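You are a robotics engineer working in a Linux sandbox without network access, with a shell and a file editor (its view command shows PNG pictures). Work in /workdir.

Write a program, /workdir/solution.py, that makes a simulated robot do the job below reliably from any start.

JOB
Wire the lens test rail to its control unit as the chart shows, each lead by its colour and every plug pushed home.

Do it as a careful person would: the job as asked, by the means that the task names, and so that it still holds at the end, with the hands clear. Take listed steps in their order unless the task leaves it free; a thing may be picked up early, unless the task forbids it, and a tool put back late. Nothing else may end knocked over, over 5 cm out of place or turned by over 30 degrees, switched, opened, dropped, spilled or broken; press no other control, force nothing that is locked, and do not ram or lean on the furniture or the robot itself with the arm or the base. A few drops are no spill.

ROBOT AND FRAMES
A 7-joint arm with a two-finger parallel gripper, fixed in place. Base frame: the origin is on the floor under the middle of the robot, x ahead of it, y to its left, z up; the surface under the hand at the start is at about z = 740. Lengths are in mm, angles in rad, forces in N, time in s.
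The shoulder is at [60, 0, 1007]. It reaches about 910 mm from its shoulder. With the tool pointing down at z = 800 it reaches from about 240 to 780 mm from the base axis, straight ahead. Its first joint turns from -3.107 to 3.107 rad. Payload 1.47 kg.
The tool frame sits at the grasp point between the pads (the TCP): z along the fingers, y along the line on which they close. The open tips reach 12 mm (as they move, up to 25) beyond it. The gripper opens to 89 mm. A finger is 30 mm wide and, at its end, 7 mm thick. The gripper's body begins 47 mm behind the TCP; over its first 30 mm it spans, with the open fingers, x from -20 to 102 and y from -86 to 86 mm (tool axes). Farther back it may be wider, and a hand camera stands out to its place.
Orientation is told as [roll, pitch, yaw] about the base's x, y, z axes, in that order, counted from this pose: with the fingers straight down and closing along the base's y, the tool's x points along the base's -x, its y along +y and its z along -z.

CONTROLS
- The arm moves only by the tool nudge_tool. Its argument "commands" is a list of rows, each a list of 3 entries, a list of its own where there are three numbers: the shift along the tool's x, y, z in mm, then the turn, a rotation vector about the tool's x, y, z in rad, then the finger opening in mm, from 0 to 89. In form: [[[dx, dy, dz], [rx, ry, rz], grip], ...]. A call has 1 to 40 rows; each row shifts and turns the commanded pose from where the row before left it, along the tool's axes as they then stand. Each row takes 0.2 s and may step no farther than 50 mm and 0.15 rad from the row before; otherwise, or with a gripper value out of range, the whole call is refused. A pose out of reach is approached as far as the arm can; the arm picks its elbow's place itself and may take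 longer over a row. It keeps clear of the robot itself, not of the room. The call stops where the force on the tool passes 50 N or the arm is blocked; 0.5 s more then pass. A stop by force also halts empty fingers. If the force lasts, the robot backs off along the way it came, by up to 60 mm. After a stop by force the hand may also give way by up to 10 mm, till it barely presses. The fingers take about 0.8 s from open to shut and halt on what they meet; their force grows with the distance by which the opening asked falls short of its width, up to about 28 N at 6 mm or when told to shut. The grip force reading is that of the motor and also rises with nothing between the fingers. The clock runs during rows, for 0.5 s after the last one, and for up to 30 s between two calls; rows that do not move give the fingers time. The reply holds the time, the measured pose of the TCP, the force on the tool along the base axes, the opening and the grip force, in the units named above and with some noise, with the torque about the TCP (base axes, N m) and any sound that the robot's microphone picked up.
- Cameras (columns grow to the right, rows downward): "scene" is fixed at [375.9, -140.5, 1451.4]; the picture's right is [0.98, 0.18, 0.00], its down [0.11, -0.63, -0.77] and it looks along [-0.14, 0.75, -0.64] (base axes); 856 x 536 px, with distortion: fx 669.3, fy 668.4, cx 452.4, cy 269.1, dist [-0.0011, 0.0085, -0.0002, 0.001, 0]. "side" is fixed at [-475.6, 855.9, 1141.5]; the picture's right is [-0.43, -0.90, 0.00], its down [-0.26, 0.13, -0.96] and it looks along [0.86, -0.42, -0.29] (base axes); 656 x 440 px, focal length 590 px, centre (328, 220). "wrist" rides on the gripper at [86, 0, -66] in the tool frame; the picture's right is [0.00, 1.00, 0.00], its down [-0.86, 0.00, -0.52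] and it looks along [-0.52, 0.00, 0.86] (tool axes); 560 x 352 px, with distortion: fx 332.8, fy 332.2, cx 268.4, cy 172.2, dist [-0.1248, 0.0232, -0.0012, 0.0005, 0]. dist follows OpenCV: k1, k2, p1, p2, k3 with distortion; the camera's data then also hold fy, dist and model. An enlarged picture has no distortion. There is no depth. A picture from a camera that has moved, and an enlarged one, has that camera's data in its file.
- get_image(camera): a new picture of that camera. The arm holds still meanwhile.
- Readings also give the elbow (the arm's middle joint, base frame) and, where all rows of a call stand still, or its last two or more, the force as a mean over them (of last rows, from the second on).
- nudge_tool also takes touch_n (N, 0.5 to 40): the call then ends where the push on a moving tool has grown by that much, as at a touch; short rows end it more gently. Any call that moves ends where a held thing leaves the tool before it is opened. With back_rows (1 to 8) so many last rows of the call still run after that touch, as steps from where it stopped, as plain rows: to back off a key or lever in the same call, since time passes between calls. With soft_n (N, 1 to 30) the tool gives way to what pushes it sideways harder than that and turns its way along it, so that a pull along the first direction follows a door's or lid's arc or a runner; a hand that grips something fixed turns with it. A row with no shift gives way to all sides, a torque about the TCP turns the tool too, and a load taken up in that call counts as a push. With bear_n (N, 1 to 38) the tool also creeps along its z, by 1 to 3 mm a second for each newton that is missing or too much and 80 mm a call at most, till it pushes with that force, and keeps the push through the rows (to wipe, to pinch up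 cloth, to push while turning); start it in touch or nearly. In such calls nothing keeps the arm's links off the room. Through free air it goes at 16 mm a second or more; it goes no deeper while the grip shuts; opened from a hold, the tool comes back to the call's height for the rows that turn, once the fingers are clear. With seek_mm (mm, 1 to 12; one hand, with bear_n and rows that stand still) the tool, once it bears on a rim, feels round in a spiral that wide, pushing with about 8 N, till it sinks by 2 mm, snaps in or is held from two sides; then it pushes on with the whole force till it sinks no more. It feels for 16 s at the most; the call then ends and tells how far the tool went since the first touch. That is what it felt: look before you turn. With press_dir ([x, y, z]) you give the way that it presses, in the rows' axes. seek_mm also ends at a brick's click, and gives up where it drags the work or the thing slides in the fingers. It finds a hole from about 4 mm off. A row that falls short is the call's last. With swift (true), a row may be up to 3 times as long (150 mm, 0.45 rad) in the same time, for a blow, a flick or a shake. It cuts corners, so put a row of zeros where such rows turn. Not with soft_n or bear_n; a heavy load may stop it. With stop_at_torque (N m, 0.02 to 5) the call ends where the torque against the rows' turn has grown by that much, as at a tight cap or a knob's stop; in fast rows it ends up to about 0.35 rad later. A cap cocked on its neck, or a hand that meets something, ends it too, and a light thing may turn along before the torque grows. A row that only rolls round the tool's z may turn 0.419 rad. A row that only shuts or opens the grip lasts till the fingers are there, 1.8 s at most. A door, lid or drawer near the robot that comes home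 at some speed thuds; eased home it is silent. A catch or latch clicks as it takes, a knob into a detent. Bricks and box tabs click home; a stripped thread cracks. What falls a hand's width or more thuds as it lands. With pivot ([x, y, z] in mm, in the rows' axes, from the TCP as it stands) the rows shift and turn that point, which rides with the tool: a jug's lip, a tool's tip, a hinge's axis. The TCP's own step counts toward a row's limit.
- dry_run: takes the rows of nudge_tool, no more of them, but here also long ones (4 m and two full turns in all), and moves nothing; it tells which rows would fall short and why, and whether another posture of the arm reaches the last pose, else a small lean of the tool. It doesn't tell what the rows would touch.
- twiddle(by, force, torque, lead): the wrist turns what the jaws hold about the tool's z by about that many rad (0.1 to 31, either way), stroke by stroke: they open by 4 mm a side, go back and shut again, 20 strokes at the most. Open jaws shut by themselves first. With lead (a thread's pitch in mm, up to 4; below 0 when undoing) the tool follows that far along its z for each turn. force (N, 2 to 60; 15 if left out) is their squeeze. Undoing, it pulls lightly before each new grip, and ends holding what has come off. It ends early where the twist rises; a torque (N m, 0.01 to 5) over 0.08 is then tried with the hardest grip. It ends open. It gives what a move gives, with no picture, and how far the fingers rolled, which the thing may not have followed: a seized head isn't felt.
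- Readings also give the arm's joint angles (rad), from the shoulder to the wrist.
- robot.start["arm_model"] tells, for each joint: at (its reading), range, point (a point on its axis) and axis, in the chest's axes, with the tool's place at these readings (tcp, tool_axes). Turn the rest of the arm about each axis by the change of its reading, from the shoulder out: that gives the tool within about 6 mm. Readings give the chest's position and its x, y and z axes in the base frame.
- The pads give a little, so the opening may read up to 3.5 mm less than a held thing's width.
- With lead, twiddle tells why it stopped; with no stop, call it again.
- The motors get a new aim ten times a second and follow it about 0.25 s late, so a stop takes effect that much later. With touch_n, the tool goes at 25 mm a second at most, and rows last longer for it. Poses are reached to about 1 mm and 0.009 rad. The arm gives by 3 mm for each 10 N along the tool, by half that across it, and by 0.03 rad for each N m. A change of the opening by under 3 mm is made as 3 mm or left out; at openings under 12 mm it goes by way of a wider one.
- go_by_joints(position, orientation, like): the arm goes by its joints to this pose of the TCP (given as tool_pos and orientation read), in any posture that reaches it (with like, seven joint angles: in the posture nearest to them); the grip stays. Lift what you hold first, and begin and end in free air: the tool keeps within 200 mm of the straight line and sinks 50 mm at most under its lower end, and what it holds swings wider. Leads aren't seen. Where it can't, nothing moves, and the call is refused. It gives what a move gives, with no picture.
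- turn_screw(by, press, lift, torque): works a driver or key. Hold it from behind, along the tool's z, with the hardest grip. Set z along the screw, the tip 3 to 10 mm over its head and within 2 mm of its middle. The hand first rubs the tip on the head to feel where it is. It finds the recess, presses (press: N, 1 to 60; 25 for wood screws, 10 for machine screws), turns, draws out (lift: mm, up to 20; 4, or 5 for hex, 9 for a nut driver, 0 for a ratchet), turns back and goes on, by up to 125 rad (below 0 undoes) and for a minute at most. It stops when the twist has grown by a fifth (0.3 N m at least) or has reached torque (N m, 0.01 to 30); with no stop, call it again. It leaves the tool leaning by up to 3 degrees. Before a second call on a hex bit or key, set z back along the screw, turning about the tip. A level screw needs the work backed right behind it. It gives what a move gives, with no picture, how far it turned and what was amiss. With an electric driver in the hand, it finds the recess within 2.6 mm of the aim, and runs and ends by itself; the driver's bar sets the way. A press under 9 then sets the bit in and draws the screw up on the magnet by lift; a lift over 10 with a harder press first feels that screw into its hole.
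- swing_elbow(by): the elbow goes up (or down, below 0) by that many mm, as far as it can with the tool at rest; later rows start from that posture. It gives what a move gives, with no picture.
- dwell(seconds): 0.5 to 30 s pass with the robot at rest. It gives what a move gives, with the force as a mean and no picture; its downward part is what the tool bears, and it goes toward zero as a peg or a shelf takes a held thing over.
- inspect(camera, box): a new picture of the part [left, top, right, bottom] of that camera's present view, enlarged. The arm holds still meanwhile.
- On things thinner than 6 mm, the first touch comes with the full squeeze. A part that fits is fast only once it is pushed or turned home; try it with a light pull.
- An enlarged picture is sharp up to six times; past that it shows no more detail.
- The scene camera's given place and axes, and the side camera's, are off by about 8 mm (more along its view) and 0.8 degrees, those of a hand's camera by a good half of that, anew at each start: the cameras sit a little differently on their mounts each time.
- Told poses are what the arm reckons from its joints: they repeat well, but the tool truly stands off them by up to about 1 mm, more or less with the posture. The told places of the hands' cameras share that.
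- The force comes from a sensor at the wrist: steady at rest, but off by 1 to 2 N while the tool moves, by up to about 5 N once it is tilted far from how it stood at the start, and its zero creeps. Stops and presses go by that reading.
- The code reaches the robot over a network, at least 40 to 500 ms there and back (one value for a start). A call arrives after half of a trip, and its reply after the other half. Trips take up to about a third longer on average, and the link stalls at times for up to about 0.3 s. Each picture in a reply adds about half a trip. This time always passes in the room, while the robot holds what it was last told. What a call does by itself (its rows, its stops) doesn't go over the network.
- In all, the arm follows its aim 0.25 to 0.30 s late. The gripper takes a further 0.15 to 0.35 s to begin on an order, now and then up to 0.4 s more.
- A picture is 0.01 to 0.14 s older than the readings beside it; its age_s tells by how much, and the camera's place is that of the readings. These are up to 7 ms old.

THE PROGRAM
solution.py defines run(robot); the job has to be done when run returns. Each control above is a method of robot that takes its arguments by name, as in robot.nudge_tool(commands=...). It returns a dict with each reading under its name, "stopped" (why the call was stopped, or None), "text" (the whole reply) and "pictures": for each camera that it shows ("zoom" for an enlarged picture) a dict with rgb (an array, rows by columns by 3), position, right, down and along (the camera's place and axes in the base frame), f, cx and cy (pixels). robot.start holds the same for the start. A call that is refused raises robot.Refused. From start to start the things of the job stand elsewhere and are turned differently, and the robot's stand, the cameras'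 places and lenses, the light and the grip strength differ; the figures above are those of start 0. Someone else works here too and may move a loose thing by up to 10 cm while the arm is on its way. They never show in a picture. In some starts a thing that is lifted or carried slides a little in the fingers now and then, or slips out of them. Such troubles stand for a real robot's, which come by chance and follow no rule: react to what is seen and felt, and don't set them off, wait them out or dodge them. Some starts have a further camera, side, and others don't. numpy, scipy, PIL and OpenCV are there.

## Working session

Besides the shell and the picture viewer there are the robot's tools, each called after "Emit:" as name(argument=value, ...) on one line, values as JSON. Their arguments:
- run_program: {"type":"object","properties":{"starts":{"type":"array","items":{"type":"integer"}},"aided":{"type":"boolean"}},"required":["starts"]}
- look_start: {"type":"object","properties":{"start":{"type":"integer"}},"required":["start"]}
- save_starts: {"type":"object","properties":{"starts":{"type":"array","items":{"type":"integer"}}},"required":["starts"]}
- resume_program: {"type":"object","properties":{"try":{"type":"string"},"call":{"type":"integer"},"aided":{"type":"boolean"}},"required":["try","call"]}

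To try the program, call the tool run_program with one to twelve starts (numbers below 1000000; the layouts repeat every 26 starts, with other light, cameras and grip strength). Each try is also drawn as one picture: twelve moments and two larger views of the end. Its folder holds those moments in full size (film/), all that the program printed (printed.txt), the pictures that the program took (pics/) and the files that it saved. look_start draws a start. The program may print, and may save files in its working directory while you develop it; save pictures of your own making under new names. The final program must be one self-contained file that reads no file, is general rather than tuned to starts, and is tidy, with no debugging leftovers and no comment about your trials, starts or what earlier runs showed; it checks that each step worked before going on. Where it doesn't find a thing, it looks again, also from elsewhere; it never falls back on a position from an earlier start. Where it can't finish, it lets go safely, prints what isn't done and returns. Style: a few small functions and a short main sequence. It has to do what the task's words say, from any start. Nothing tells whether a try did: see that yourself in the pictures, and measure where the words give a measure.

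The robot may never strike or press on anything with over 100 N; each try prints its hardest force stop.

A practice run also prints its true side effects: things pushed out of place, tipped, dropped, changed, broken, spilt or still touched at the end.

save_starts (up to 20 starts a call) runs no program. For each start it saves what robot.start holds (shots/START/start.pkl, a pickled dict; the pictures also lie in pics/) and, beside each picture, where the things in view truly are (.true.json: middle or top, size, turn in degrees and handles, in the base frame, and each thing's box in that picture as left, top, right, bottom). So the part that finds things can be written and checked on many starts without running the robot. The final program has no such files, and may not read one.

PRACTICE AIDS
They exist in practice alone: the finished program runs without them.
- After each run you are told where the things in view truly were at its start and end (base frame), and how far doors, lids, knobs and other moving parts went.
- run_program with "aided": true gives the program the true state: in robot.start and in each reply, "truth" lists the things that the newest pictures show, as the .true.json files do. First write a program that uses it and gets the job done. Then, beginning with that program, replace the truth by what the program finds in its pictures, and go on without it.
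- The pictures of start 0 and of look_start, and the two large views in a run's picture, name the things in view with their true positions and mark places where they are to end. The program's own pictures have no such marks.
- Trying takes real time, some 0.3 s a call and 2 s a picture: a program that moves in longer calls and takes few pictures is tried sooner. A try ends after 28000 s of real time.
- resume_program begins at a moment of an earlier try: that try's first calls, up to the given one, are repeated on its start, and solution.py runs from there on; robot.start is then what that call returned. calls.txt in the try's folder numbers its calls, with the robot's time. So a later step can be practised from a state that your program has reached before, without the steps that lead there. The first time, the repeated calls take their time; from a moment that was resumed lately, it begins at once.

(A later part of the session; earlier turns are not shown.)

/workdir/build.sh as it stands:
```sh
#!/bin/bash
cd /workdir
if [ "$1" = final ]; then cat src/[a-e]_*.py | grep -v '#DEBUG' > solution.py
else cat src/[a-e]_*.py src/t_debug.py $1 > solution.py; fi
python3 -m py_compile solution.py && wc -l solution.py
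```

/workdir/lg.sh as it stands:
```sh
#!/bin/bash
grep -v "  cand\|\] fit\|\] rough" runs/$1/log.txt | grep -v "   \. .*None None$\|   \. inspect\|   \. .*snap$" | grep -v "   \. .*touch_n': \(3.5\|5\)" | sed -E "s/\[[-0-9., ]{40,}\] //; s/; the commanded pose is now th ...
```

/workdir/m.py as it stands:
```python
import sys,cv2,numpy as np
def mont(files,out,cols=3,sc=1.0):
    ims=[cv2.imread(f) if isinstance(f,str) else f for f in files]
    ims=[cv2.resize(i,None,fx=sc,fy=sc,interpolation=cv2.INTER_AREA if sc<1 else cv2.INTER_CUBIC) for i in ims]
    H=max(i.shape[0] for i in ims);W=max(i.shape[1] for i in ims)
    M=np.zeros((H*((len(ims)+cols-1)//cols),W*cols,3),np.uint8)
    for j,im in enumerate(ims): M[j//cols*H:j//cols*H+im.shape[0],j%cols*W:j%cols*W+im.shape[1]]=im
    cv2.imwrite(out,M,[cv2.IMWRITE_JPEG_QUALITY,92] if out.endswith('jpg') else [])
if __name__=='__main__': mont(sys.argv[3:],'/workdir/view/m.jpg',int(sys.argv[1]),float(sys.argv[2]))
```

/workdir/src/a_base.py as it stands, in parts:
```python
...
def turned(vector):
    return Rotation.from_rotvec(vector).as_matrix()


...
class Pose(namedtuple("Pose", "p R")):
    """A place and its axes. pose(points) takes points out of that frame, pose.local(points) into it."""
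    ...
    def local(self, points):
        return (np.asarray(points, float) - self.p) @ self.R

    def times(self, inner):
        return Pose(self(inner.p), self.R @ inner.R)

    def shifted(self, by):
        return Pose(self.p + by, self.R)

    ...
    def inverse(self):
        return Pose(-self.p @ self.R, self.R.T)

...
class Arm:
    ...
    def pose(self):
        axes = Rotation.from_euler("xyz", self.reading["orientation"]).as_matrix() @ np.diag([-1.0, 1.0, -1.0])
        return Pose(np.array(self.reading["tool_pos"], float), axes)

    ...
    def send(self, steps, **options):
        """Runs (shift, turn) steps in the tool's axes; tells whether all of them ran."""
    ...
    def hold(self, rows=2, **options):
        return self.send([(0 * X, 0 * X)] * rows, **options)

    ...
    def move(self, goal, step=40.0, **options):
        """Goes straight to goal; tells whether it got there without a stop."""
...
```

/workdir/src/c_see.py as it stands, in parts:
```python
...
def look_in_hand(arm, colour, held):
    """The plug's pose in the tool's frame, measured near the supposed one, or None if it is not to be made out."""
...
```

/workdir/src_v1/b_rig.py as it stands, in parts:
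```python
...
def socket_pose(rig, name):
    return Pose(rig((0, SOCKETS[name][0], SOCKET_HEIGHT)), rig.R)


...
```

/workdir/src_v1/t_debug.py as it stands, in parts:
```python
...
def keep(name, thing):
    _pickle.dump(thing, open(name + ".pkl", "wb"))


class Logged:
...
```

```bash
cd /workdir && cat pk.py && python3 pk.py 014_start4 3 0.6 237 244 271 278 317 338; ls runs/014_start4 | head -30
```

```text
import sys,pickle,cv2
from m import mont
run=sys.argv[1]; cols=int(sys.argv[2]); sc=float(sys.argv[3])
ims=[]
for n in sys.argv[4:]:
    im=pickle.load(open(f'runs/{run}/pic{int(n):03d}.pkl','rb'))['rgb'][...,::-1].copy()
    cv2.putText(im,n,(8,40),0,1.3,(255,0,255),3); ims.append(im)
print([i.shape for i in ims][:3])
mont(ims,'view/m.jpg',cols,sc)
[(350, 560, 3), (350, 560, 3), (350, 560, 3)]
calls.txt
film
film.png
log.txt
pic003.pkl
pic006.pkl
pic009.pkl
pic012.pkl
pic015.pkl
pic018.pkl
pic021.pkl
pic024.pkl
pic025.pkl
pic028.pkl
pic043.pkl
pic044.pkl
pic047.pkl
pic054.pkl
pic057.pkl
pic065.pkl
pic068.pkl
pic069.pkl
pic072.pkl
pic079.pkl
pic082.pkl
pic090.pkl
pic093.pkl
pic094.pkl
pic097.pkl
pic104.pkl
```

View /workdir/view/m.jpg

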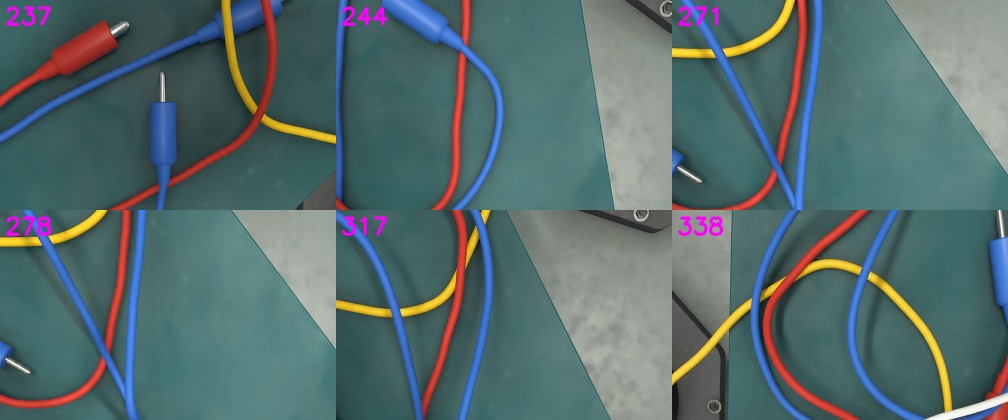

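```bash
cd /workdir && ./lg.sh 014_start3 150 | grep -v "free place\|touched\|width\|push 1.5" | head -120
```

```text
[25 30.8] ends w>PORT 3[-173. 83.]R r>LAMP[-56. 100.]R b>MOTOR[-136. 213.] y>PORT 1[-76. -7.]R y>WHEEL[-122. 6.]R b>PORT 4[-182. 200.]R w>CAMERA[-222.
[28 37.2] close white PORT 3 [-173.3 82.7 5. ] 86.0 0.9 0.09 0.0
[35 46.4] in hand white [0. 0. 0.8] -1.3 0.64 17.1
[38 58.7] in hand white [0.4 0. 0.8] -1.0 0.65 17.1
[42 66.1] push 19.0 [1.1 0.8 0.4] [-19.3 0.9 8.9] snap
[49 75.4] ends r>LAMP[-56. 101.]R b>MOTOR[-136. 214.] y>PORT 1[-76. -6.]R y>WHEEL[-122. 6.]R b>PORT 4[-182. 200.]R w>CAMERA[-222. 87.]R r>PORT 2[-103.
[52 80.9] close red LAMP [-55.5 99.6 6.5] -77.9 0.89 0.18 0.3
[59 90.1] in hand red [-0.2 0. -0.1] -1.3 0.76 12.7
[62 102.6] in hand red [0. 0. 1.5] 1.4 0.61 12.7
[66 109.9] push 19.0 [-3.6 1.4 -2.7] [-18.7 -7.6 3.9] 
[67 113.5] push 26.0 [ 1.9 2.7 -6.7] [-25.3 -9.1 2.7] 
[74 122.0] ends b>MOTOR[-135. 214.] y>PORT 1[-76. -6.]R y>WHEEL[-123. 5.]R b>PORT 4[-182. 200.]R w>CAMERA[-222. 87.]R r>PORT 2[-103. 91.]R
[77 127.6] close yellow PORT 1 [-76.1 -7. 6.5] 75.6 0.9 0.09 0.0
[84 136.7] in hand yellow [-0.2 0. 0.6] -1.7 0.71 12.7
[87 144.2] in hand yellow [0.4 0. 0.1] -1.7 0.77 13.3
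[91 151.5] push 19.0 [ 1.7 1. -1.2] [-19.5 -3. 7. ] snap
[98 159.3] ends b>MOTOR[-136. 214.] b>PORT 4[-182. 200.]R w>CAMERA[-222. 87.]R y>WHEEL[-119. 7.]R r>PORT 2[-103. 91.]R
[101 164.5] close blue PORT 4 [-181.1 198.2 6.5] -73.8 0.89 0.09 -0.0
[108 173.9] in hand blue [-0.8 0. 1. ] -1.7 0.66 12.7
[111 195.2] in hand blue [-0.6 0. 1.9] -1.0 0.75 12.7
[115 202.5] push 19.0 [-11.9 0.2 -4.6] [-18.6 -0.1 4.6] 
[119 209.9] in hand blue [-1. 0. -0.4] -1.4 0.75 12.7
[123 218.2] push 19.0 [1. 0.8 0.3] [-1.4 -0.7 0.5] snap
[130 227.8] ends b>MOTOR[-129. 217.] w>CAMERA[-220. 86.] y>WHEEL[-119. 7.]R r>PORT 2[-104. 91.]R
[133 232.9] close yellow WHEEL [-119. 6.5 6.5] 61.0 0.9 0.09 0.1
[140 242.1] in hand yellow [0. 0. 1.2] -1.9 0.68 12.7
[143 258.1] in hand yellow [0.6 0. 0.5] -1.4 0.79 12.7
[151 272.6] gap WHEEL None
[151 272.6] TROUBLE the yellow plug slipped, was held back or did not go into WHEEL
[155 275.1] ends b>MOTOR[-128. 219.] w>CAMERA[-220. 86.] r>PORT 2[-103. 91.]R y>WHEEL[-157. 314.]
[158 279.9] close red PORT 2 [-102.9 89.9 6.5] -79.5 0.9 0.09 0.0
[165 289.2] in hand red [-0.2 0. 0.3] -1.0 0.65 12.7
[168 301.0] in hand red [-0.6 0. 0.9] -2.0 0.75 13.3
[172 308.3] push 19.0 [ 1.5 0.8 -0.7] [-18.5 -0.6 7.5] snap
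[179 316.0] ends w>CAMERA[-220. 86.] b>MOTOR[-160. 232.] y>WHEEL[-139. 273.]
[179 316.0] haul white 90.0 [-227. -4. 2.]
[199 356.0] ends w>CAMERA[-173. 63.] b>MOTOR[-143. 243.] y>WHEEL[-134. 277.]
[199 356.0] haul white 174.0 [-137. -22. 2.]
[219 401.3] ends b>MOTOR[-144. 243.] y>WHEEL[-134. 277.]
[219 401.3] haul blue 180.0 [-193. 82. 2.]
[239 440.9] ends b>MOTOR[-153. 91.] y>WHEEL[-132. 265.]
[239 440.9] haul yellow 186.0 [-216. 104. 2.]
[259 488.6] ends b>MOTOR[-152. 91.] y>WHEEL[-234. 305.]R
[262 491.9] close yellow WHEEL [-234.1 301.7 6.5] 60.2 0.9 0.09 0.1
[269 501.0] in hand yellow [0.8 0. 1.1] -1.9 0.69 12.7
[272 512.2] in hand yellow [ 1.7 -0. 1.4] -1.6 0.77 12.7
[280 525.9] gap WHEEL None
[280 525.9] TROUBLE the yellow plug slipped, was held back or did not go into WHEEL
[284 528.4] ends b>MOTOR[-152. 91.] y>WHEEL[-136. 303.]R
[287 531.6] close yellow WHEEL [-135.1 299.8 6.5] -1.6 0.9 0.09 0.1
[294 541.0] in hand yellow [0.8 0. 0.6] -1.4 0.7 12.7
[297 549.2] in hand yellow [ 1.2 -0. 0.9] -1.9 0.78 12.7
[300 558.6] . nudge {'commands': 5, 'touch_n': 4} [165.4, 566.5, 768.8] [-1.1, -0.4, 1.0] 12.7 stopped in row 5: the force on the tool changed by as m
[305 563.5] gap WHEEL None
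[305 563.5] TROUBLE the yellow plug slipped, was held back or did not go into WHEEL
[309 566.1] ends y>WHEEL[-106. 168.]R b>MOTOR[-152. 91.]
[312 569.5] close yellow WHEEL [-105.7 166.9 6.5] -12.0 0.89 0.09 0.1
[319 578.8] in hand yellow [ 0. -0. 0.3] 1.1 0.7 12.7
[322 587.4] in hand yellow [0.4 0. 1.2] 0.9 0.78 12.7
[330 601.0] gap WHEEL None
[330 601.0] TROUBLE the yellow plug slipped, was held back or did not go into WHEEL
[334 603.5] ends b>MOTOR[-152. 91.] y>WHEEL[-137. 305.]R
[337 606.7] close yellow WHEEL [-136.2 301.6 6.5] -2.4 0.9 0.09 0.1
[344 616.1] in hand yellow [0.2 0. 0.4] -1.1 0.7 12.7
[347 624.5] in hand yellow [ 0.3 -0. 1.1] -1.4 0.78 12.7
[350 633.9] . nudge {'commands': 5, 'touch_n': 4} [166.2, 566.7, 769.1] [-0.5, 0.0, 1.5] 12.7 stopped in row 5: the force on the tool changed by as mu
[355 638.7] gap WHEEL None
[355 638.7] TROUBLE the yellow plug slipped, was held back or did not go into WHEEL
[359 641.3] ends y>WHEEL[-106. 169.]R b>MOTOR[-153. 91.]
[362 644.6] close yellow WHEEL [-104.7 166.9 6.5] -12.0 0.9 0.09 0.1
[369 653.7] in hand yellow [-0.5 0. 0.5] 1.4 0.68 12.7
[372 662.4] in hand yellow [-0.1 0. 0.9] 1.7 0.78 12.7
[375 671.3] . nudge {'commands': 5, 'touch_n': 4} [52.6, 636.8, 768.5] [-1.2, -0.6, 1.8] 12.7 stopped in row 5: the force on the tool changed by as mu
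[380 676.2] gap WHEEL None
[380 676.2] TROUBLE the yellow plug slipped, was held back or did not go into WHEEL
[384 678.7] ends b>MOTOR[-152. 91.] y>WHEEL[-138. 304.]
[384 678.7] haul yellow 6.0 [-144. 304. 2.]
[387 684.1] TROUBLE the yellow lead does not lie free where it was seen
[391 686.5] ends b>MOTOR[-152. 91.] y>WHEEL[-138. 304.]
[391 686.5] haul yellow 48.0 [-186. 306. 2.]
[410 717.0] ends b>MOTOR[-152. 91.] y>WHEEL[-171. 258.]R
[413 720.3] close yellow WHEEL [-170.6 255.8 6.5] 32.1 0.9 0.09 0.1
[420 729.1] in hand yellow [ 0.4 -0. 0.8] -0.9 0.73 12.7
[423 738.2] in hand yellow [ 1.1 -0. 1.3] -1.3 0.78 12.7
[431 752.0] gap WHEEL None
[431 752.0] TROUBLE the yellow plug slipped, was held back or did not go into WHEEL
[435 754.5] ends b>MOTOR[-152. 91.] y>WHEEL[-126. 313.]R
[438 758.0] close yellow WHEEL [-125.5 309.4 6.5] -1.7 0.9 0.09 0.1
[445 767.4] in hand yellow [0.7 0. 1. ] -0.9 0.68 12.7
[448 775.6] in hand yellow [1. 0. 1.5] -1.6 0.75 12.7
[451 785.1] . nudge {'commands': 5, 'touch_n': 4} [165.7, 567.0, 769.1] [-0.9, -0.1, 1.7] 12.7 stopped in row 5: the force on the tool changed by as m
[456 790.0] gap WHEEL None
[456 790.0] TROUBLE the yellow plug slipped, was held back or did not go into WHEEL
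[460 792.4] ends y>WHEEL[-106. 169.] b>MOTOR[-152. 91.]
[460 792.4] haul yellow 6.0 [-112. 170. 2.]
[463 798.6] TROUBLE the yellow lead does not lie free where it was seen
[467 803.6] ends y>WHEEL[-106. 169.] b>MOTOR[-152. 91.]
[467 803.6] haul yellow 120.0 [-222. 169. 2.]
[487 841.7] ends b>MOTOR[-153. 91.] y>WHEEL[-177. 293.]R
[490 845.0] close yellow WHEEL [-177.4 290.8 6.5] 45.8 0.89 0.09 0.1
[497 854.4] in hand yellow [0.1 0. 0.3] -0.6 0.73 12.7
[500 863.6] in hand yellow [0.9 0. 0.7] -0.4 0.79 12.7
[508 877.5] gap WHEEL None
[508 877.5] TROUBLE the yellow plug slipped, was held back or did not go into WHEEL
[512 880.2] ends b>MOTOR[-153. 91.] y>WHEEL[-116. 332.]
[512 880.2] haul yellow 48.0 [-164. 337. 2.]
[531 909.6] ends b>MOTOR[-152. 91.] y>WHEEL[-126. 293.]
[531 909.6] haul yellow 48.0 [-173. 297. 2.]
```

View /workdir/runs/014_start4/film.png

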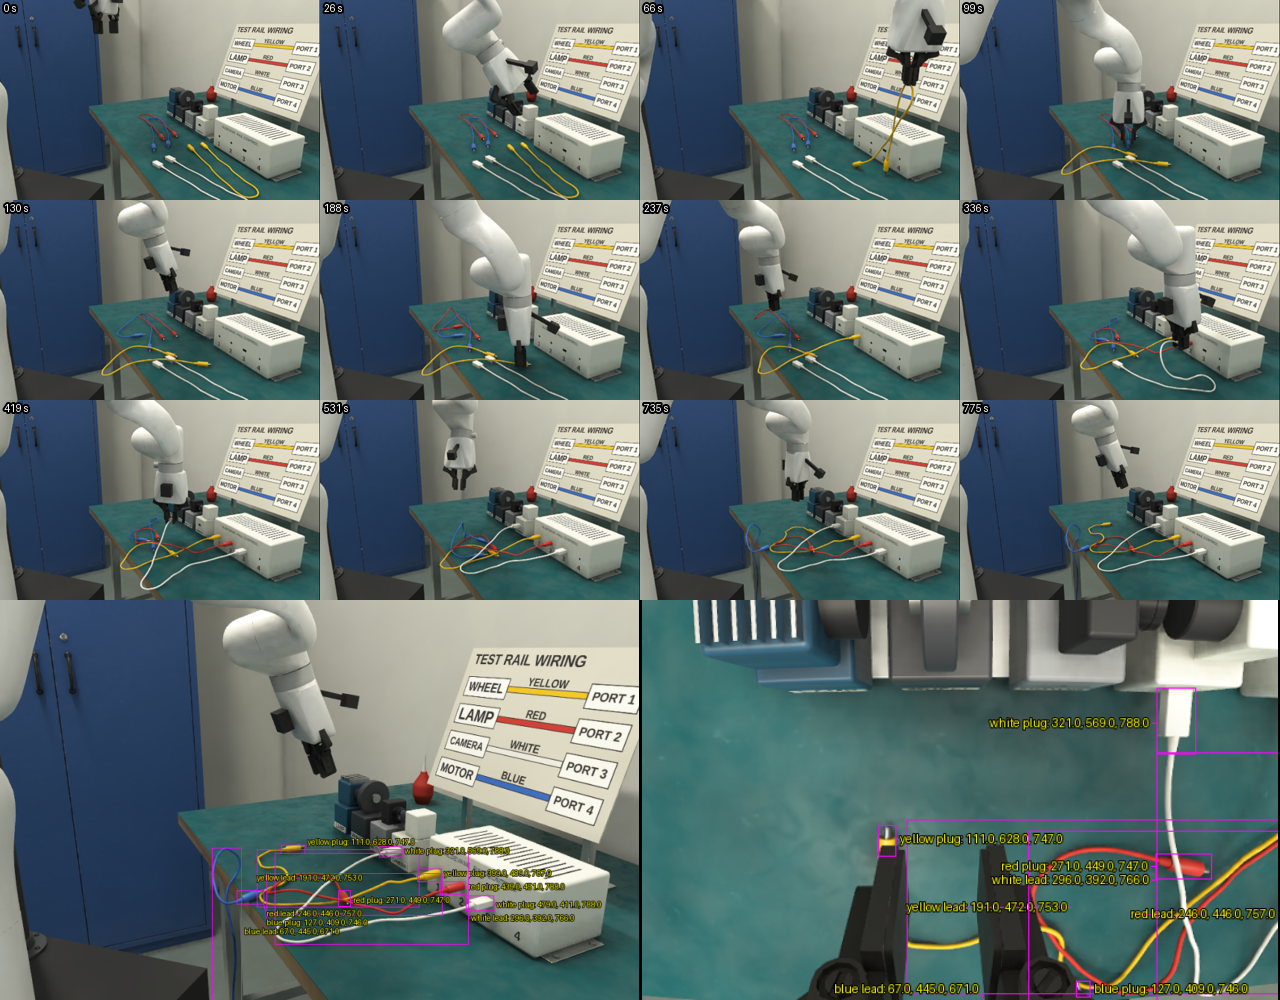

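```bash
cd /workdir && grep -E "^\[(6[0-9]|11[1-9]|12[0-3]) " runs/014_start3/log.txt | grep -v "cand" | sed -E "s/ +/ /g" | cut -c1-260; python3 - <<'E'
import pickle,glob
s=pickle.load(open(sorted(glob.glob('shots/*/start.pkl'))[0],'rb'))
import pprint; pprint.pprint(s['arm_model'],width=200)
E
```

```text
[60 94.1] . nudge {'commands': 5, 'touch_n': 7.0} [227.6, 579.8, 843.1] [1.379, 0.557, -0.031, 1.658, -0.241, 0.913, 2.082] [0.0, -0.3, -0.3] 12.7 None None
[61 102.6] . nudge {'commands': 16, 'touch_n': 7.0} [81.0, 702.4, 839.7] [1.194, 0.759, 0.417, 1.51, -0.293, 0.599, 0.916] [0.0, 0.3, 0.9] 12.7 None None
[62 102.6] . inspect [205, 139, 330, 304]
[62 102.6] in hand red [0. 0. 1.5] 1.4 0.61 12.7
[63 104.3] . nudge {'commands': 5} [108.7, 731.4, 807.7] [1.218, 0.906, 0.375, 1.342, -0.319, 0.602, 0.883] [-0.5, -0.2, 0.7] 12.7 None None
[64 105.3] . nudge {'commands': 2} [113.8, 736.6, 807.8] [1.216, 0.922, 0.374, 1.318, -0.316, 0.602, 0.88] [-0.3, -0.2, 0.2] 12.7 None None
[65 106.3] . nudge {'commands': 2} [116.1, 738.5, 807.3] [1.213, 0.941, 0.382, 1.283, -0.309, 0.634, 0.857] [-0.4, -0.2, 0.5] 12.7 None None
[66 109.9] . nudge {'commands': 15, 'bear_n': 19.0, 'press_dir': [0.98, -0.0, 0.2]} [122.8, 747.4, 805.8] [1.22, 0.998, 0.389, 1.173, -0.295, 0.705, 0.826] [-7.8, -18.6, 3.9] 12.7 None None
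[66 109.9] push 19.0 [-3.6 1.4 -2.7] [-18.7 -7.6 3.9] 
[67 113.5] . nudge {'commands': 15, 'bear_n': 26.0, 'press_dir': [0.98, -0.0, 0.18]} [126.2, 752.4, 802.2] [1.223, 1.042, 0.394, 1.1, -0.288, 0.75, 0.798] [-11.5, -24.3, 2.7] 12.7 None None
[67 113.5] push 26.0 [ 1.9 2.7 -6.7] [-25.3 -9.1 2.7] 
[68 116.0] . nudge {'commands': 10, 'bear_n': 1.5, 'press_dir': [0.99, 0.0, 0.16]} [126.2, 751.7, 801.9] [1.22, 1.016, 0.387, 1.155, -0.295, 0.695, 0.813] [-2.8, 3.5, -6.0] 12.7 None None
[68 116.0] push 1.5 [ 1.9 2.3 -6.4] [ 0.5 4.5 -6. ] 
[69 117.6] . nudge {'commands': 1} [126.2, 751.7, 802.0] [1.22, 1.018, 0.389, 1.15, -0.293, 0.7, 0.81] [-0.4, 0.0, 0.5] 22.9 None None
[111 195.2] . inspect [202, 145, 333, 303]
[111 195.2] in hand blue [-0.6 0. 1.9] -1.0 0.75 12.7
[112 196.9] . nudge {'commands': 5} [458.7, 380.8, 807.7] [1.012, 0.447, -0.265, 1.974, 0.185, 0.667, -0.152] [0.1, -0.6, 0.9] 12.7 None None
[113 197.9] . nudge {'commands': 2} [463.1, 385.9, 808.0] [1.009, 0.466, -0.262, 1.944, 0.188, 0.679, -0.15] [0.2, -0.7, 0.5] 12.7 None None
[114 198.9] . nudge {'commands': 2} [465.3, 389.3, 807.2] [1.009, 0.48, -0.262, 1.922, 0.187, 0.691, -0.141] [0.1, -0.7, 0.7] 12.7 None None
[115 202.5] . nudge {'commands': 15, 'bear_n': 19.0, 'press_dir': [1.0, -0.0, 0.07]} [470.0, 393.3, 803.4] [0.997, 0.518, -0.257, 1.864, 0.187, 0.735, -0.14] [-13.1, -13.2, 4.6] 12.7 None None
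[115 202.5] push 19.0 [-11.9 0.2 -4.6] [-18.6 -0.1 4.6] 
[116 205.1] . nudge {'commands': 10, 'bear_n': 1.5, 'press_dir': [1.0, -0.0, 0.04]} [469.8, 393.2, 807.0] [1.0, 0.499, -0.255, 1.892, 0.187, 0.705, -0.141] [-1.8, -2.0, 1.7] 12.7 None None
[116 205.1] push 1.5 [-11.6 0.3 -0.5] [-2.7 -0.1 1.7] 
[117 207.6] . nudge {'commands': 10} [446.2, 369.5, 807.1] [1.018, 0.403, -0.264, 2.042, 0.168, 0.644, -0.133] [0.4, -0.1, 0.5] 12.7 None None
[118 209.9] . nudge {'commands': 3, 'touch_n': 7.0} [431.7, 354.9, 839.1] [1.033, 0.271, -0.279, 2.133, 0.122, 0.661, -0.113] [0.4, -0.2, 0.1] 12.7 None None
[119 209.9] . inspect [201, 150, 334, 307]
[119 209.9] in hand blue [-1. 0. -0.4] -1.4 0.75 12.7
[120 211.7] . nudge {'commands': 5} [460.0, 381.4, 807.8] [0.986, 0.463, -0.244, 1.937, 0.178, 0.716, -0.143] [0.5, -0.3, 0.5] 12.7 None None
[121 212.7] . nudge {'commands': 2} [464.3, 387.8, 808.9] [0.99, 0.483, -0.246, 1.897, 0.169, 0.737, -0.131] [0.1, -0.4, 0.5] 12.7 None None
[122 213.7] . nudge {'commands': 2} [466.5, 389.8, 808.1] [0.988, 0.489, -0.244, 1.895, 0.168, 0.724, -0.138] [0.3, -0.9, 0.5] 12.7 None None
[123 218.2] . nudge {'commands': 15, 'bear_n': 19.0, 'press_dir': [1.0, 0.01, 0.05], 'seek_mm': 4, 'pivot': [33.07, -0.0, 21.95]} [479.8, 403.7, 809.1] [0.969, 0.559, -0.232, 1.772, 0.166, 0.806, -0.129] [-0.5, -1.5, 0.5] 12.7 stopped in row 15: it sank and be
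[123 218.2] push 19.0 [1. 0.8 0.3] [-1.4 -0.7 0.5] snap
{'at': [1.45019, -0.0178, 0.00506, 1.89316, -0.00017, 1.26501, -1.68896],
 'axis': [[0.0, 0.0, 1.0], [-0.9927, 0.1202, 0.0], [-0.0021, -0.0177, 0.9998], [-0.9933, 0.1152, -0.0001], [0.11, 0.9477, -0.2998], [-0.9933, 0.1152, -0.0002], [0.0004, 0.0014, -1.0]],
 'point': [[60.0, 0.0, 0.0], [60.0, 0.0, 0.0], [59.4, -5.2, 293.0], [65.4, 46.9, 293.9], [105.7, 394.6, 265.2], [105.7, 394.6, 265.2], [114.5, 470.2, 168.3]],
 'range': [[-3.05433, 3.05433], [-2.02458, 2.05949], [-3.05433, 3.05433], [-0.05236, 3.15905], [-3.05433, 3.05433], [-1.65806, 3.10669], [-3.05433, 3.05433]],
 'slides': [False, False, False, False, False, False, False],
 'tcp': [114.6, 470.4, 18.5],
 'tool_axes': [[-1.0, -0.0027, -0.0004], [-0.0027, 1.0, 0.0014], [0.0004, 0.0014, -1.0]]}
```

```bash
cd /workdir && cat src/t1.py; cat dev.py; sed -n 60,70p runs/014_start3/calls.txt | cut -c1-200; grep -h "push 19" runs/01[1-4]*/log.txt runs/01[1-3]*/printed.txt 2>/dev/null | cut -c1-100 | head -50
```

```text
def run(robot):
    import time, pickle
    t0=time.time()
    arm=Arm(robot)
    rig=find_rig(arm)
    print(arm.reading['joint angles'],arm.reading['clock'],time.time()-t0)
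    arm.move(arm.pose.shifted(Z*100))
    arm.aim(rig((-90,65,0)),hand_axes(rig.heading,0.25),420,0.25)
    ov=arm.photograph()
    print(arm.reading['joint angles'],arm.reading['clock'],time.time()-t0)
    r=robot.get_image(camera='wrist')
    T=[t for t in r.get('truth',[]) if 'plug' in t['name']]
    for t in T: print(t['name'],rig.local(t['centre']).round(1),round(np.degrees(wrapped(np.radians(t['yaw']+90)-rig.heading))))
    close=[]
    for t in T[::2]:
        c=np.array(t['centre']); h=np.radians(t['yaw']+90)
        arm.aim(c,hand_axes(h,0.25),250,0.25)
        close.append((arm.photograph(level(c,h)(lattice([(-75,45),(-60,60),(0,0)],200))).data,t))
        print(arm.reading['joint angles'],arm.reading['stopped'])
    pickle.dump(dict(rig=(rig.p,rig.R),err=arm.mount_error,ov=ov.data,truth=T,close=close),open('data.pkl','wb'))
    print(time.time()-t0)
import json,glob,pickle,sys,time,re
import numpy as np,cv2
np.set_printoptions(suppress=True,linewidth=200)
for _f in sorted(glob.glob('/workdir/src/[a-s]_*.py')): exec(compile(open(_f).read(),_f,'exec'))
from m import mont
log=print
def pic(f):
    d=json.load(open(f.replace('.png','.json'))); d['rgb']=cv2.imread(f)[...,::-1].copy(); return d
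60 94.1 s nudge_tool
61 102.6 s nudge_tool
62 102.6 s inspect
63 104.3 s nudge_tool
64 105.3 s nudge_tool
65 106.3 s nudge_tool
66 109.9 s nudge_tool
67 113.5 s nudge_tool
68 116.0 s nudge_tool
69 117.6 s nudge_tool
70 119.4 s nudge_tool
[42 71.8] push 19 [ 1.   0.4 -1.9] [-19.1  -2.7   5.3] snap
[132 226.5] push 19 [ 1.7  0.5 -1.1] [-18.4  -9.5   4.6] snap
[156 268.9] push 19 [-0.2  0.8 -0.4] [-18.8  -1.4   8. ] snap
[228 398.4] push 19 [-4.6  0.7  0.3] [-17.8  -7.4   5.7] 
[261 460.1] push 19 [-6.   0.7  0.5] [-20.2  -8.4   6.9] 
[342 603.0] push 19 [-5.2  0.3  1.7] [-18.5  -7.7   8.8] 
[351 636.9] push 19 [-5.1 -0.2  4.4] [-7.4  7.   0.4] 
[382 696.2] push 19 [ 1.6  0.5 -0.8] [-18.6  -6.1   6.9] snap
[406 736.0] push 19 [ 1.7  0.6 -0.3] [-19.2  -2.    8.2] snap
[473 853.2] push 19 [0.2 0.6 0.1] [-18.2  -5.7   7.4] snap
[191 391.6] push 19.0 [-3.5  2.1 -4.4] [-19.1  -7.5   3.2] 
[225 465.2] push 19.0 [ 0.4  0.6 -0.9] [-19.1  -1.9   6.7] snap
[313 655.5] push 19.0 [ 0.1  1.2 -1.1] [-19.   -8.7   5.4] snap
[337 711.6] push 19.0 [ 0.7  0.6 -0.2] [-18.4   0.6   7.6] snap
[42 66.1] push 19.0 [1.1 0.8 0.4] [-19.3   0.9   8.9] snap
[66 109.9] push 19.0 [-3.6  1.4 -2.7] [-18.7  -7.6   3.9] 
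[91 151.5] push 19.0 [ 1.7  1.  -1.2] [-19.5  -3.    7. ] snap
[115 202.5] push 19.0 [-11.9   0.2  -4.6] [-18.6  -0.1   4.6] 
[123 218.2] push 19.0 [1.  0.8 0.3] [-1.4 -0.7  0.5] snap
[172 308.3] push 19.0 [ 1.5  0.8 -0.7] [-18.5  -0.6   7.5] snap
[111 209.1] push 19.0 [ 1.5 -0.  -0.3] [-19.1  -1.4   7.3] snap
[135 260.7] push 19.0 [ 1.1 -0.2 -1. ] [-18.4  -0.3   7. ] snap
[178 344.7] push 19.0 [ 0.8 -0.3 -0.2] [-19.   -0.1   7.1] snap
[227 429.9] push 19.0 [ 1.2  0.1 -0.3] [-17.8  -3.7   6.3] snap
[62 108.4] push 19.0 [2.  0.7 0.1] [-18.9  -1.7   9.4] snap
[86 151.8] push 19.0 [1.1 0.6 0.5] [-20.2  -0.1  11.2] snap
[160 289.9] push 19.0 [ 1.   0.4 -0.3] [-18.9   0.7   8.8] snap
[259 471.1] push 19.0 [ 1.6  0.7 -0.7] [-19.5   0.7   8.2] snap
[583 1010.3] push 19.0 [0.7 0.8 0.4] [-18.8  -7.7   7.5] snap
```

```bash
cd /workdir && cat > mkx.py <<'E'
import sys,pickle,numpy as np
p,R,e=pickle.load(open(f'runs/{sys.argv[1]}/rig.pkl','rb'))
print(f'''
def resumed(robot):
    robot = Logged(robot)
    robot.start = robot.get_image(camera="wrist") if "wrist" not in robot.start.get("pictures", {{}}) else robot.start
    arm = Arm(robot)
    arm.mount_error = np.array({e.tolist()})
    rig = Pose(np.array({p.tolist()}), np.array({R.tolist()}))
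    keep("rig", (rig.p, rig.R, arm.mount_error))
    return arm, rig
''')
print(open(sys.argv[2]).read())
E
cat > e1.py <<'E'
def run(robot):
    arm, rig = resumed(robot)
    arm.opening = 0
    colour, name, roll, pin = "red", "LAMP", 0.3, 10
    socket = socket_pose(rig, name); inward = socket.R[:, 0]
    seated = socket.times(Pose(0 * X, turned(X * roll)))
    held = arm.pose.inverse.times(seated.shifted(-inward * (pin + 4)))
    stage = seated.times(held.inverse).shifted(Z * 30 - inward * 65)
    def show(tag):
        plug = arm.pose.times(held)
        print(tag, socket.local(plug.p).round(1), np.degrees(Rotation.from_matrix(plug.R @ seated.R.T).as_rotvec() @ socket.R).round(1), (arm.force @ socket.R).round(1), (np.array(arm.reading["ft_torque"]) @ socket.R).round(2), arm.sounds, (arm.reading["stopped"] or "")[:40]); arm.sounds = ""
    def way(): return (arm.pose.R.T @ inward).tolist()
    for variant in ("plain", "soft", "fix", "fix2"):
        print(variant)
        try:
            if variant == "plain":
                for f in (4, 8, 12, 16):
                    arm.hold(12, bear_n=f, press_dir=way()); show(f)
            if variant == "soft":
                for f in (8, 14, 19):
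                    arm.hold(12, bear_n=f, press_dir=way(), soft_n=1.5); show(f)
            if variant.startswith("fix"):
                for f in (6, 11, 15, 18, 21):
                    aside = ((arm.force @ socket.R) * (0.25 if variant == "fix" else 0.45) - socket.local(arm.pose(held.p))) * (0, 1, 1) * (f > 6)
                    arm.send([(arm.pose.R.T @ socket.R @ aside / 4, 0 * X)] * 4 + [(0 * X, 0 * X)] * 8, bear_n=f, press_dir=way()); 
                    snap = "snap" in arm.sounds
                    show(f)
                    if snap: break
        except robot.Refused as e:
            print("refused", e)
        arm.hold(10, bear_n=1.5, press_dir=way()); show("eased")
        arm.move(arm.pose.shifted(-inward * (pin + 20)), step=4); show("out")
        arm.move(stage)
        old = held
        held = look_in_hand(arm, colour, held)
        print("moved in hand", old.local(held.p).round(1), np.degrees(Rotation.from_matrix(old.R.T @ held.R).as_rotvec()[1]).round(1))
        home = seated.times(held.inverse)
        for gap in (14, 7, 4): arm.move(home.shifted(-inward * (pin + gap)), step=15)
E
python3 mkx.py 014_start3 e1.py > x.py && ./build.sh x.py
```

```text
1079 solution.py
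```

Emit:
resume_program(try="014_start3", call=65)

```text
start 3: the program crashed; ended at 106 s after 1 calls; force stops 0; side effects: tr red lead b is still touched; picture: runs/015_start3/film.png
truly, at the start (base frame, mm): yellow lead middle [392.0, 318.0, 742.0]; yellow plug middle [293.0, 440.0, 746.0], turned 30.0 degrees; yellow plug middle [334.0, 464.0, 746.0], turned 30.0 degrees; red lead middle [109.0, 641.0, 742.0]; red plug middle [226.0, 535.0, 746.0], turned -123.0 degrees; red plug middle [252.0, 576.0, 746.0], turned -123.0 degrees; white lead middle [289.0, 328.0, 742.0]; white plug middle [168.0, 429.0, 745.0], turned 41.0 degrees; white plug middle [204.0, 461.0, 745.0], turned 41.0 degrees; blue lead middle [-33.0, 651.0, 742.0]; blue plug middle [95.0, 555.0, 746.0], turned -119.0 degrees; blue plug middle [117.0, 597.0, 746.0], turned -117.0 degrees
truly, at the end (base frame, mm): yellow lead middle [392.0, 318.0, 742.0]; yellow plug middle [293.0, 440.0, 746.0], turned 30.0 degrees; yellow plug middle [334.0, 464.0, 746.0], turned 30.0 degrees; red lead middle [80.0, 659.0, 753.0]; red plug middle [226.0, 535.0, 747.0], turned -123.0 degrees; red plug middle [118.0, 750.0, 786.0], turned -45.0 degrees; white lead middle [318.0, 321.0, 750.0]; white plug middle [168.0, 429.0, 745.0], turned 41.0 degrees; white plug middle [444.0, 447.0, 788.0], turned -45.0 degrees; blue lead middle [-33.0, 651.0, 742.0]; blue plug middle [95.0, 555.0, 746.0], turned -119.0 degrees; blue plug middle [117.0, 597.0, 746.0], turned -117.0 degrees; dust blower middle [265.0, 1100.0, 806.0], turned -45.0 degrees
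Traceback (most recent call last):
  File "solution.py", line 1042, in run
    arm, rig = resumed(robot)
               ~~~~~~~^^^^^^^
  File "solution.py", line 1035, in resumed
    arm = Arm(robot)
  File "solution.py", line 176, in __init__
    self.lens_axes = self.pose.R.T @ View(self.wrist).camera.R
                     ^^^^^^^^^
  File "solution.py", line 180, in pose
    axes = Rotation.from_euler("xyz", self.reading["orientation"]).as_matrix() @ np.diag([-1.0, 1.0, -1.0])
                                      ~~~~~~~~~~~~^^^^^^^^^^^^^^^
KeyError: 'orientation'
```

```bash
cd /workdir && sed -i 's|robot.start = robot.get_image(camera="wrist") if .*|robot.start = dict(robot.start, pictures=robot.get_image(camera="wrist")["pictures"])|' mkx.py && python3 mkx.py 014_start3 e1.py > x.py && ./build.sh x.py
```

```text
1079 solution.py
```

Emit:
resume_program(try="014_start3", call=65)

```text
start 3: the program crashed; ended at 143 s after 19 calls; force stops 0; side effects: none; picture: runs/016_start3/film.png
truly, at the start (base frame, mm): yellow lead middle [392.0, 318.0, 742.0]; yellow plug middle [293.0, 440.0, 746.0], turned 30.0 degrees; yellow plug middle [334.0, 464.0, 746.0], turned 30.0 degrees; red lead middle [109.0, 641.0, 742.0]; red plug middle [226.0, 535.0, 746.0], turned -123.0 degrees; red plug middle [252.0, 576.0, 746.0], turned -123.0 degrees; white lead middle [289.0, 328.0, 742.0]; white plug middle [168.0, 429.0, 745.0], turned 41.0 degrees; white plug middle [204.0, 461.0, 745.0], turned 41.0 degrees; blue lead middle [-33.0, 651.0, 742.0]; blue plug middle [95.0, 555.0, 746.0], turned -119.0 degrees; blue plug middle [117.0, 597.0, 746.0], turned -117.0 degrees
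truly, at the end (base frame, mm): yellow lead middle [392.0, 318.0, 742.0]; yellow plug middle [293.0, 440.0, 746.0], turned 30.0 degrees; yellow plug middle [334.0, 464.0, 746.0], turned 30.0 degrees; red lead middle [85.0, 658.0, 753.0]; red plug middle [226.0, 536.0, 747.0], turned -123.0 degrees; red plug middle [129.0, 759.0, 787.0], turned -41.0 degrees; white lead middle [318.0, 321.0, 750.0]; white plug middle [168.0, 429.0, 745.0], turned 41.0 degrees; white plug middle [444.0, 447.0, 788.0], turned -45.0 degrees; blue lead middle [-33.0, 651.0, 742.0]; blue plug middle [95.0, 555.0, 746.0], turned -119.0 degrees; blue plug middle [117.0, 597.0, 746.0], turned -117.0 degrees; dust blower middle [265.0, 1100.0, 806.0], turned -45.0 degrees
plain
4 [-6.3  0.5  0.7] [-0.   0.   0.1] [-4.2 -1.1  2.3] [-0.05 -0.01 -0.03]  
8 [-5.1  0.9 -0.6] [-0.2  0.4  0.2] [-8.1 -2.5  2.1] [-0.09  0.12 -0.03]  
12 [-3.8  1.4 -1.4] [-0.3  0.7  0.3] [-13.3  -5.5   3.6] [-0.1   0.16 -0.07]  
16 [-3.6  1.6 -1.9] [-0.4  1.1  0.3] [-18.2  -7.3   4.4] [-0.13  0.25 -0.11]  
eased [-3.8  1.8 -2.1] [-0.   0.3  0.3] [-3.2  0.8 -1.4] [0.02 0.12 0.07]  
out [-31.   -0.7  -0.1] [-0.2 -0.1 -0.2] [-0.3 -0.1  0.5] [-0.02 -0.02  0.  ]  
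moved in hand [-1.3 -0.   0.7] -2.7
soft
8 [-5.   0.5  0.3] [0.2 0.4 0.5] [-6.3 -0.5  1. ] [-0.04  0.09  0.03]  
14 [-3.6  0.8  0.2] [0.3 2.3 1.1] [-12.7  -1.6   1.5] [0.03 0.21 0.06]  
19 [0.9 1.  0.3] [0.2 3.2 1.2] [-18.2  -1.1   0.6] [0.04 0.29 0.08] snap 
eased [ 0.6 -0.2  1.9] [0.7 2.  1. ] [-1.7  6.1 -2.7] [0.12 0.02 0.13]  
out [-15.4  -6.2   4.2] [0.3 1.5 0.5] [-0.3 -0.1  0.1] [ 0.03 -0.03 -0.01]  stopped in row 6: the held thing left th
Traceback (most recent call last):
  File "solution.py", line 1076, in run
    print("moved in hand", old.local(held.p).round(1), np.degrees(Rotation.from_matrix(old.R.T @ held.R).as_rotvec()[1]).round(1))
                                     ^^^^^^
AttributeError: 'NoneType' object has no attribute 'p'
```

```bash
cd /workdir && python3 - <<'E'
s=open('e1.py').read()
a=s.index('    for variant in'); 
s=s[:a]+'''    for variant, soft, piv in (("soft", 2, True), ("soft", 3, False), ("fix", 0, 0), ("soft", 1, True), ("soft", 4, True)):
        print(variant, soft, piv)
        opt = dict(soft_n=soft or 2, **(dict(pivot=held.p.tolist()) if piv else {}))
        if variant == "soft":
            arm.hold(15, bear_n=19, press_dir=way(), **opt); show(19)
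        else:
            for f in (6, 11, 15, 18, 21):
                aside = ((arm.force @ socket.R) * 0.3 - socket.local(arm.pose(held.p))) * (0, 1, 1) * (f > 6)
                arm.send([(arm.pose.R.T @ socket.R @ aside / 4, 0 * X)] * 4 + [(0 * X, 0 * X)] * 8, bear_n=f, press_dir=way()); 
                snap = "snap" in arm.sounds
                show(f)
                if snap: break
        arm.hold(10, bear_n=1.5, press_dir=way(), **opt); show("eased")
        arm.send([(-2 * np.array(way()), 0 * X)] * 14); show("out")
        arm.move(stage)
        old = held
        held = look_in_hand(arm, colour, held)
        if not held: return
        print("moved in hand", old.local(held.p).round(1), np.degrees(Rotation.from_matrix(old.R.T @ held.R).as_rotvec()[1]).round(1))
        home = seated.times(held.inverse)
        for gap in (14, 7, 4): arm.move(home.shifted(-inward * (pin + gap)), step=15)
'''
open('e1.py','w').write(s)
E
python3 mkx.py 014_start3 e1.py > x.py && ./build.sh x.py
```

```text
1074 solution.py
```

Emit:
resume_program(try="014_start3", call=65)

```text
start 3: the program ran to its end; ended at 193 s after 45 calls; force stops 0; side effects: tr red lead b is still touched; picture: runs/017_start3/film.png
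truly, at the start (base frame, mm): yellow lead middle [392.0, 318.0, 742.0]; yellow plug middle [293.0, 440.0, 746.0], turned 30.0 degrees; yellow plug middle [334.0, 464.0, 746.0], turned 30.0 degrees; red lead middle [109.0, 641.0, 742.0]; red plug middle [226.0, 535.0, 746.0], turned -123.0 degrees; red plug middle [252.0, 576.0, 746.0], turned -123.0 degrees; white lead middle [289.0, 328.0, 742.0]; white plug middle [168.0, 429.0, 745.0], turned 41.0 degrees; white plug middle [204.0, 461.0, 745.0], turned 41.0 degrees; blue lead middle [-33.0, 651.0, 742.0]; blue plug middle [95.0, 555.0, 746.0], turned -119.0 degrees; blue plug middle [117.0, 597.0, 746.0], turned -117.0 degrees
truly, at the end (base frame, mm): yellow lead middle [392.0, 318.0, 742.0]; yellow plug middle [293.0, 440.0, 746.0], turned 30.0 degrees; yellow plug middle [334.0, 464.0, 746.0], turned 30.0 degrees; red lead middle [80.0, 651.0, 755.0]; red plug middle [224.0, 537.0, 747.0], turned -124.0 degrees; red plug middle [118.0, 751.0, 786.0], turned -44.0 degrees; white lead middle [318.0, 321.0, 750.0]; white plug middle [168.0, 429.0, 745.0], turned 41.0 degrees; white plug middle [444.0, 447.0, 788.0], turned -45.0 degrees; blue lead middle [-33.0, 651.0, 742.0]; blue plug middle [95.0, 555.0, 746.0], turned -119.0 degrees; blue plug middle [117.0, 597.0, 746.0], turned -117.0 degrees; dust blower middle [265.0, 1100.0, 806.0], turned -45.0 degrees
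soft 2 True
19 [-2.8  1.3 -1.8] [-0.2  1.4  1. ] [-18.7  -1.5   0.7] [-0.05  0.29  0.04]  
eased [-3.4  0.2  0.6] [ 0.3 -2.4  0.1] [-2.5  1.9 -0.5] [-0.05  0.06  0.04]  
out [-28.2  -3.1   2.6] [ 0.3 -2.4 -0.2] [-0.1 -0.3  0.5] [-0.01 -0.    0.  ]  
moved in hand [-2.8  0.  -3.7] 8.7
soft 3 False
19 [-6.   2.6 -6.1] [-0.8  3.2  0.6] [-18.4  -1.8   0.8] [-0.04  0.23  0.  ]  
eased [-6.5  2.2 -5. ] [-0.1  2.4  0.6] [-1.6  2.1 -1.1] [0.08 0.06 0.1 ]  
out [-31.9  -0.2  -2.7] [-0.3  1.9  0.1] [ 0.  -0.1  0.2] [-0.01  0.01  0.  ]  
moved in hand [-0.6 -0.   1.1] 2.6
fix 0 0
6 [-7.1  1.1 -1.5] [-0.4  0.7  0.1] [-6.6 -2.7  1.6] [0.02 0.09 0.  ]  
11 [-6.9  1.3 -1.7] [-0.6  1.2  0.4] [-10.1  -2.1  -0.2] [-0.04  0.24  0.02]  
15 [-6.6  1.6 -2.3] [-0.6  1.6  0.6] [-16.3  -1.7  -0.9] [-0.07  0.3   0.01]  
18 [-5.5  0.8 -1. ] [-0.5  1.9  1. ] [-17.5   0.1  -2. ] [0.04 0.37 0.14]  
21 [-4.1  1.  -1.4] [-0.5  2.1  1.1] [-20.5  -0.1  -1. ] [0.03 0.44 0.13]  
eased [-4.  -1.6  5.4] [ 0.3 -1.6  0.2] [-3.6  0.6  1.4] [0.01 0.11 0.09]  
out [-29.3  -4.5   5.2] [ 0.2 -1.6 -0.1] [-0.6 -0.4  0.6] [ 0.   -0.06 -0.02]  
moved in hand [-1.1  0.  -4.1] -2.1
soft 1 True
19 [-6.8  3.3 -2.9] [-0.3  1.9  0.9] [-18.8  -1.6   1.5] [-0.02  0.39  0.09]  
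eased [-5.4 -2.5  3.8] [ 0.1 -3.2 -0.4] [-1.8  1.5  1.2] [ 0.12 -0.01  0.12]  
out [-31.8  -3.6   3.2] [ 0.1 -3.2 -0.5] [ 0.  -0.3  0.4] [0.01 0.03 0.  ]  
moved in hand [-3.   0.  -3.2] 15.0
soft 4 True
19 [-4.   2.3 -3.5] [-0.4  1.5  0.7] [-20.2  -4.9   2.4] [-0.06  0.47 -0.02]  
eased [-4.5  0.7 -1.6] [ 0.4 -1.4  0.9] [-2.1  2.2 -3. ] [0.06 0.23 0.16]  
out [-29.6  -2.1   1.3] [ 0.1 -1.9  0.4] [-0.5 -0.6  0.2] [ 0.04 -0.02  0.02]  
moved in hand [-0.3  0.   0.2] 3.4
```

```bash
cd /workdir && cat > e2.py <<'E'
def run(robot):
    arm, rig = resumed(robot)
    arm.opening = 0
    socket = socket_pose(rig, "LAMP")
    arm.hold(3)
    zero = arm.pose; cmd = zero; out = [(cmd.p, cmd.R, arm.pose.p, arm.pose.R, arm.force, arm.reading["ft_torque"], arm.reading["joint angles"])]
    for off in [(4,0,1.5),(8,0,1.5),(10,0,1.5),(13,0,1.5),(13,-2,1.5),(13,-2,3.5),(16,-2,3.5),(16,-2,5.5),(19,-2,5.5),(19,-3,7),(22,-3,7),(22,-3,8.5),(25,-3.5,9),(28,-4,10),(22,-3,8),(16,-1,4),(13,0,1.5),(13,2,1.5),(13,-2,1.5),(13,0,3.5),(13,0,-0.5)]:
        goal = zero.shifted(socket.R @ np.array(off, float))
        arm.send([(cmd.R.T @ (goal.p - cmd.p) / 3, 0 * X)] * 3 + [(0 * X, 0 * X)] * 3); cmd = goal
        out.append((cmd.p, cmd.R, arm.pose.p, arm.pose.R, arm.force, arm.reading["ft_torque"], arm.reading["joint angles"]))
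        print(off, ((arm.pose.p - zero.p) @ socket.R).round(1), np.degrees(Rotation.from_matrix(arm.pose.R @ zero.R.T).as_rotvec() @ socket.R).round(1), (arm.force @ socket.R).round(1), arm.sounds); arm.sounds = ""
    keep("data", out)
E
python3 mkx.py 014_start3 e2.py > x.py && ./build.sh x.py
```

```text
1053 solution.py
```

Emit:
resume_program(try="014_start3", call=65)

```text
start 3: the program ran to its end; ended at 145 s after 23 calls; force stops 0; side effects: tr red lead b is still touched; picture: runs/018_start3/film.png
truly, at the start (base frame, mm): yellow lead middle [392.0, 318.0, 742.0]; yellow plug middle [293.0, 440.0, 746.0], turned 30.0 degrees; yellow plug middle [334.0, 464.0, 746.0], turned 30.0 degrees; red lead middle [109.0, 641.0, 742.0]; red plug middle [226.0, 535.0, 746.0], turned -123.0 degrees; red plug middle [252.0, 576.0, 746.0], turned -123.0 degrees; white lead middle [289.0, 328.0, 742.0]; white plug middle [168.0, 429.0, 745.0], turned 41.0 degrees; white plug middle [204.0, 461.0, 745.0], turned 41.0 degrees; blue lead middle [-33.0, 651.0, 742.0]; blue plug middle [95.0, 555.0, 746.0], turned -119.0 degrees; blue plug middle [117.0, 597.0, 746.0], turned -117.0 degrees
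truly, at the end (base frame, mm): yellow lead middle [392.0, 318.0, 742.0]; yellow plug middle [293.0, 440.0, 746.0], turned 30.0 degrees; yellow plug middle [334.0, 464.0, 746.0], turned 30.0 degrees; red lead middle [84.0, 662.0, 755.0]; red plug middle [226.0, 535.0, 747.0], turned -123.0 degrees; red plug middle [129.0, 761.0, 789.0], turned -44.0 degrees; white lead middle [318.0, 321.0, 750.0]; white plug middle [168.0, 429.0, 745.0], turned 41.0 degrees; white plug middle [444.0, 447.0, 788.0], turned -45.0 degrees; blue lead middle [-33.0, 651.0, 742.0]; blue plug middle [95.0, 555.0, 746.0], turned -119.0 degrees; blue plug middle [117.0, 597.0, 746.0], turned -117.0 degrees; dust blower middle [265.0, 1100.0, 806.0], turned -45.0 degrees
(4, 0, 1.5) [ 4.  -0.2  1.4] [0. 0. 0.] [-0.5 -0.2  0.5] 
(8, 0, 1.5) [7.  0.4 1.5] [-0.1  0.2  0.1] [-2.6 -1.2  0.7] 
(10, 0, 1.5) [8.2 0.7 1.7] [-0.1  0.3  0.1] [-4.7 -2.4  1.9] 
(13, 0, 1.5) [8.8 0.9 1.3] [-0.2  0.4  0.2] [-6.8 -2.3  2.3] 
(13, -2, 1.5) [8.8 0.8 0.5] [-0.1  0.5  0.4] [-6.  -0.4  1.4] 
(13, -2, 3.5) [8.9 0.7 0.6] [-0.1  0.7  0.4] [-4.5  0.8 -0.9] 
(16, -2, 3.5) [10.2  0.7  0.8] [-0.2  0.9  0.4] [-8.8 -1.   0. ] 
(16, -2, 5.5) [10.3  0.6  0.8] [-0.1  0.9  0.5] [-7.4  0.4 -1.8] 
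(19, -2, 5.5) [10.7  0.6  1. ] [-0.3  1.1  0.6] [-10.6  -1.4  -0.2] 
(19, -3, 7) [10.8  0.6  1.3] [-0.3  1.3  0.6] [-9.8 -0.6 -2.2] 
(22, -3, 7) [12.1  0.6  1.5] [-0.4  1.5  0.7] [-15.1  -2.6  -0.9] 
(22, -3, 8.5) [12.2  0.5  1.9] [-0.4  1.5  0.8] [-12.7  -1.3  -2.1] 
(25, -3.5, 9) [16.  -0.3  4. ] [-0.3  1.2  0.7] [-11.7  -1.1  -1. ] snap
(28, -4, 10) [16.1 -0.3  4.1] [-0.3  1.5  0.8] [-16.   -1.7  -0.9] 
(22, -3, 8) [15.8 -0.4  3.8] [-0.2  0.9  0.5] [-7.1  0.5 -1.8] 
(16, -1, 4) [15.5 -0.5  3.7] [0.1 0.1 0.2] [ 0.4  2.3 -1.8] 
(13, 0, 1.5) [15.3 -0.6  3.2] [ 0.2 -0.3  0. ] [2.4 1.7 0.7] 
(13, 2, 1.5) [15.3 -0.1  3. ] [-0.1 -0.3 -0.2] [ 1.4 -2.3  2.7] 
(13, -2, 1.5) [15.1 -1.1  3.1] [ 0.3 -0.4  0.2] [ 5.2  4.8 -0.2] 
(13, 0, 3.5) [15.1 -1.   3.3] [ 0.1 -0.4  0. ] [ 4.9  2.8 -0.7] 
(13, 0, -0.5) [15.1 -0.9  2.8] [ 0.2 -0.5 -0. ] [2.1 0.5 3.4]
```

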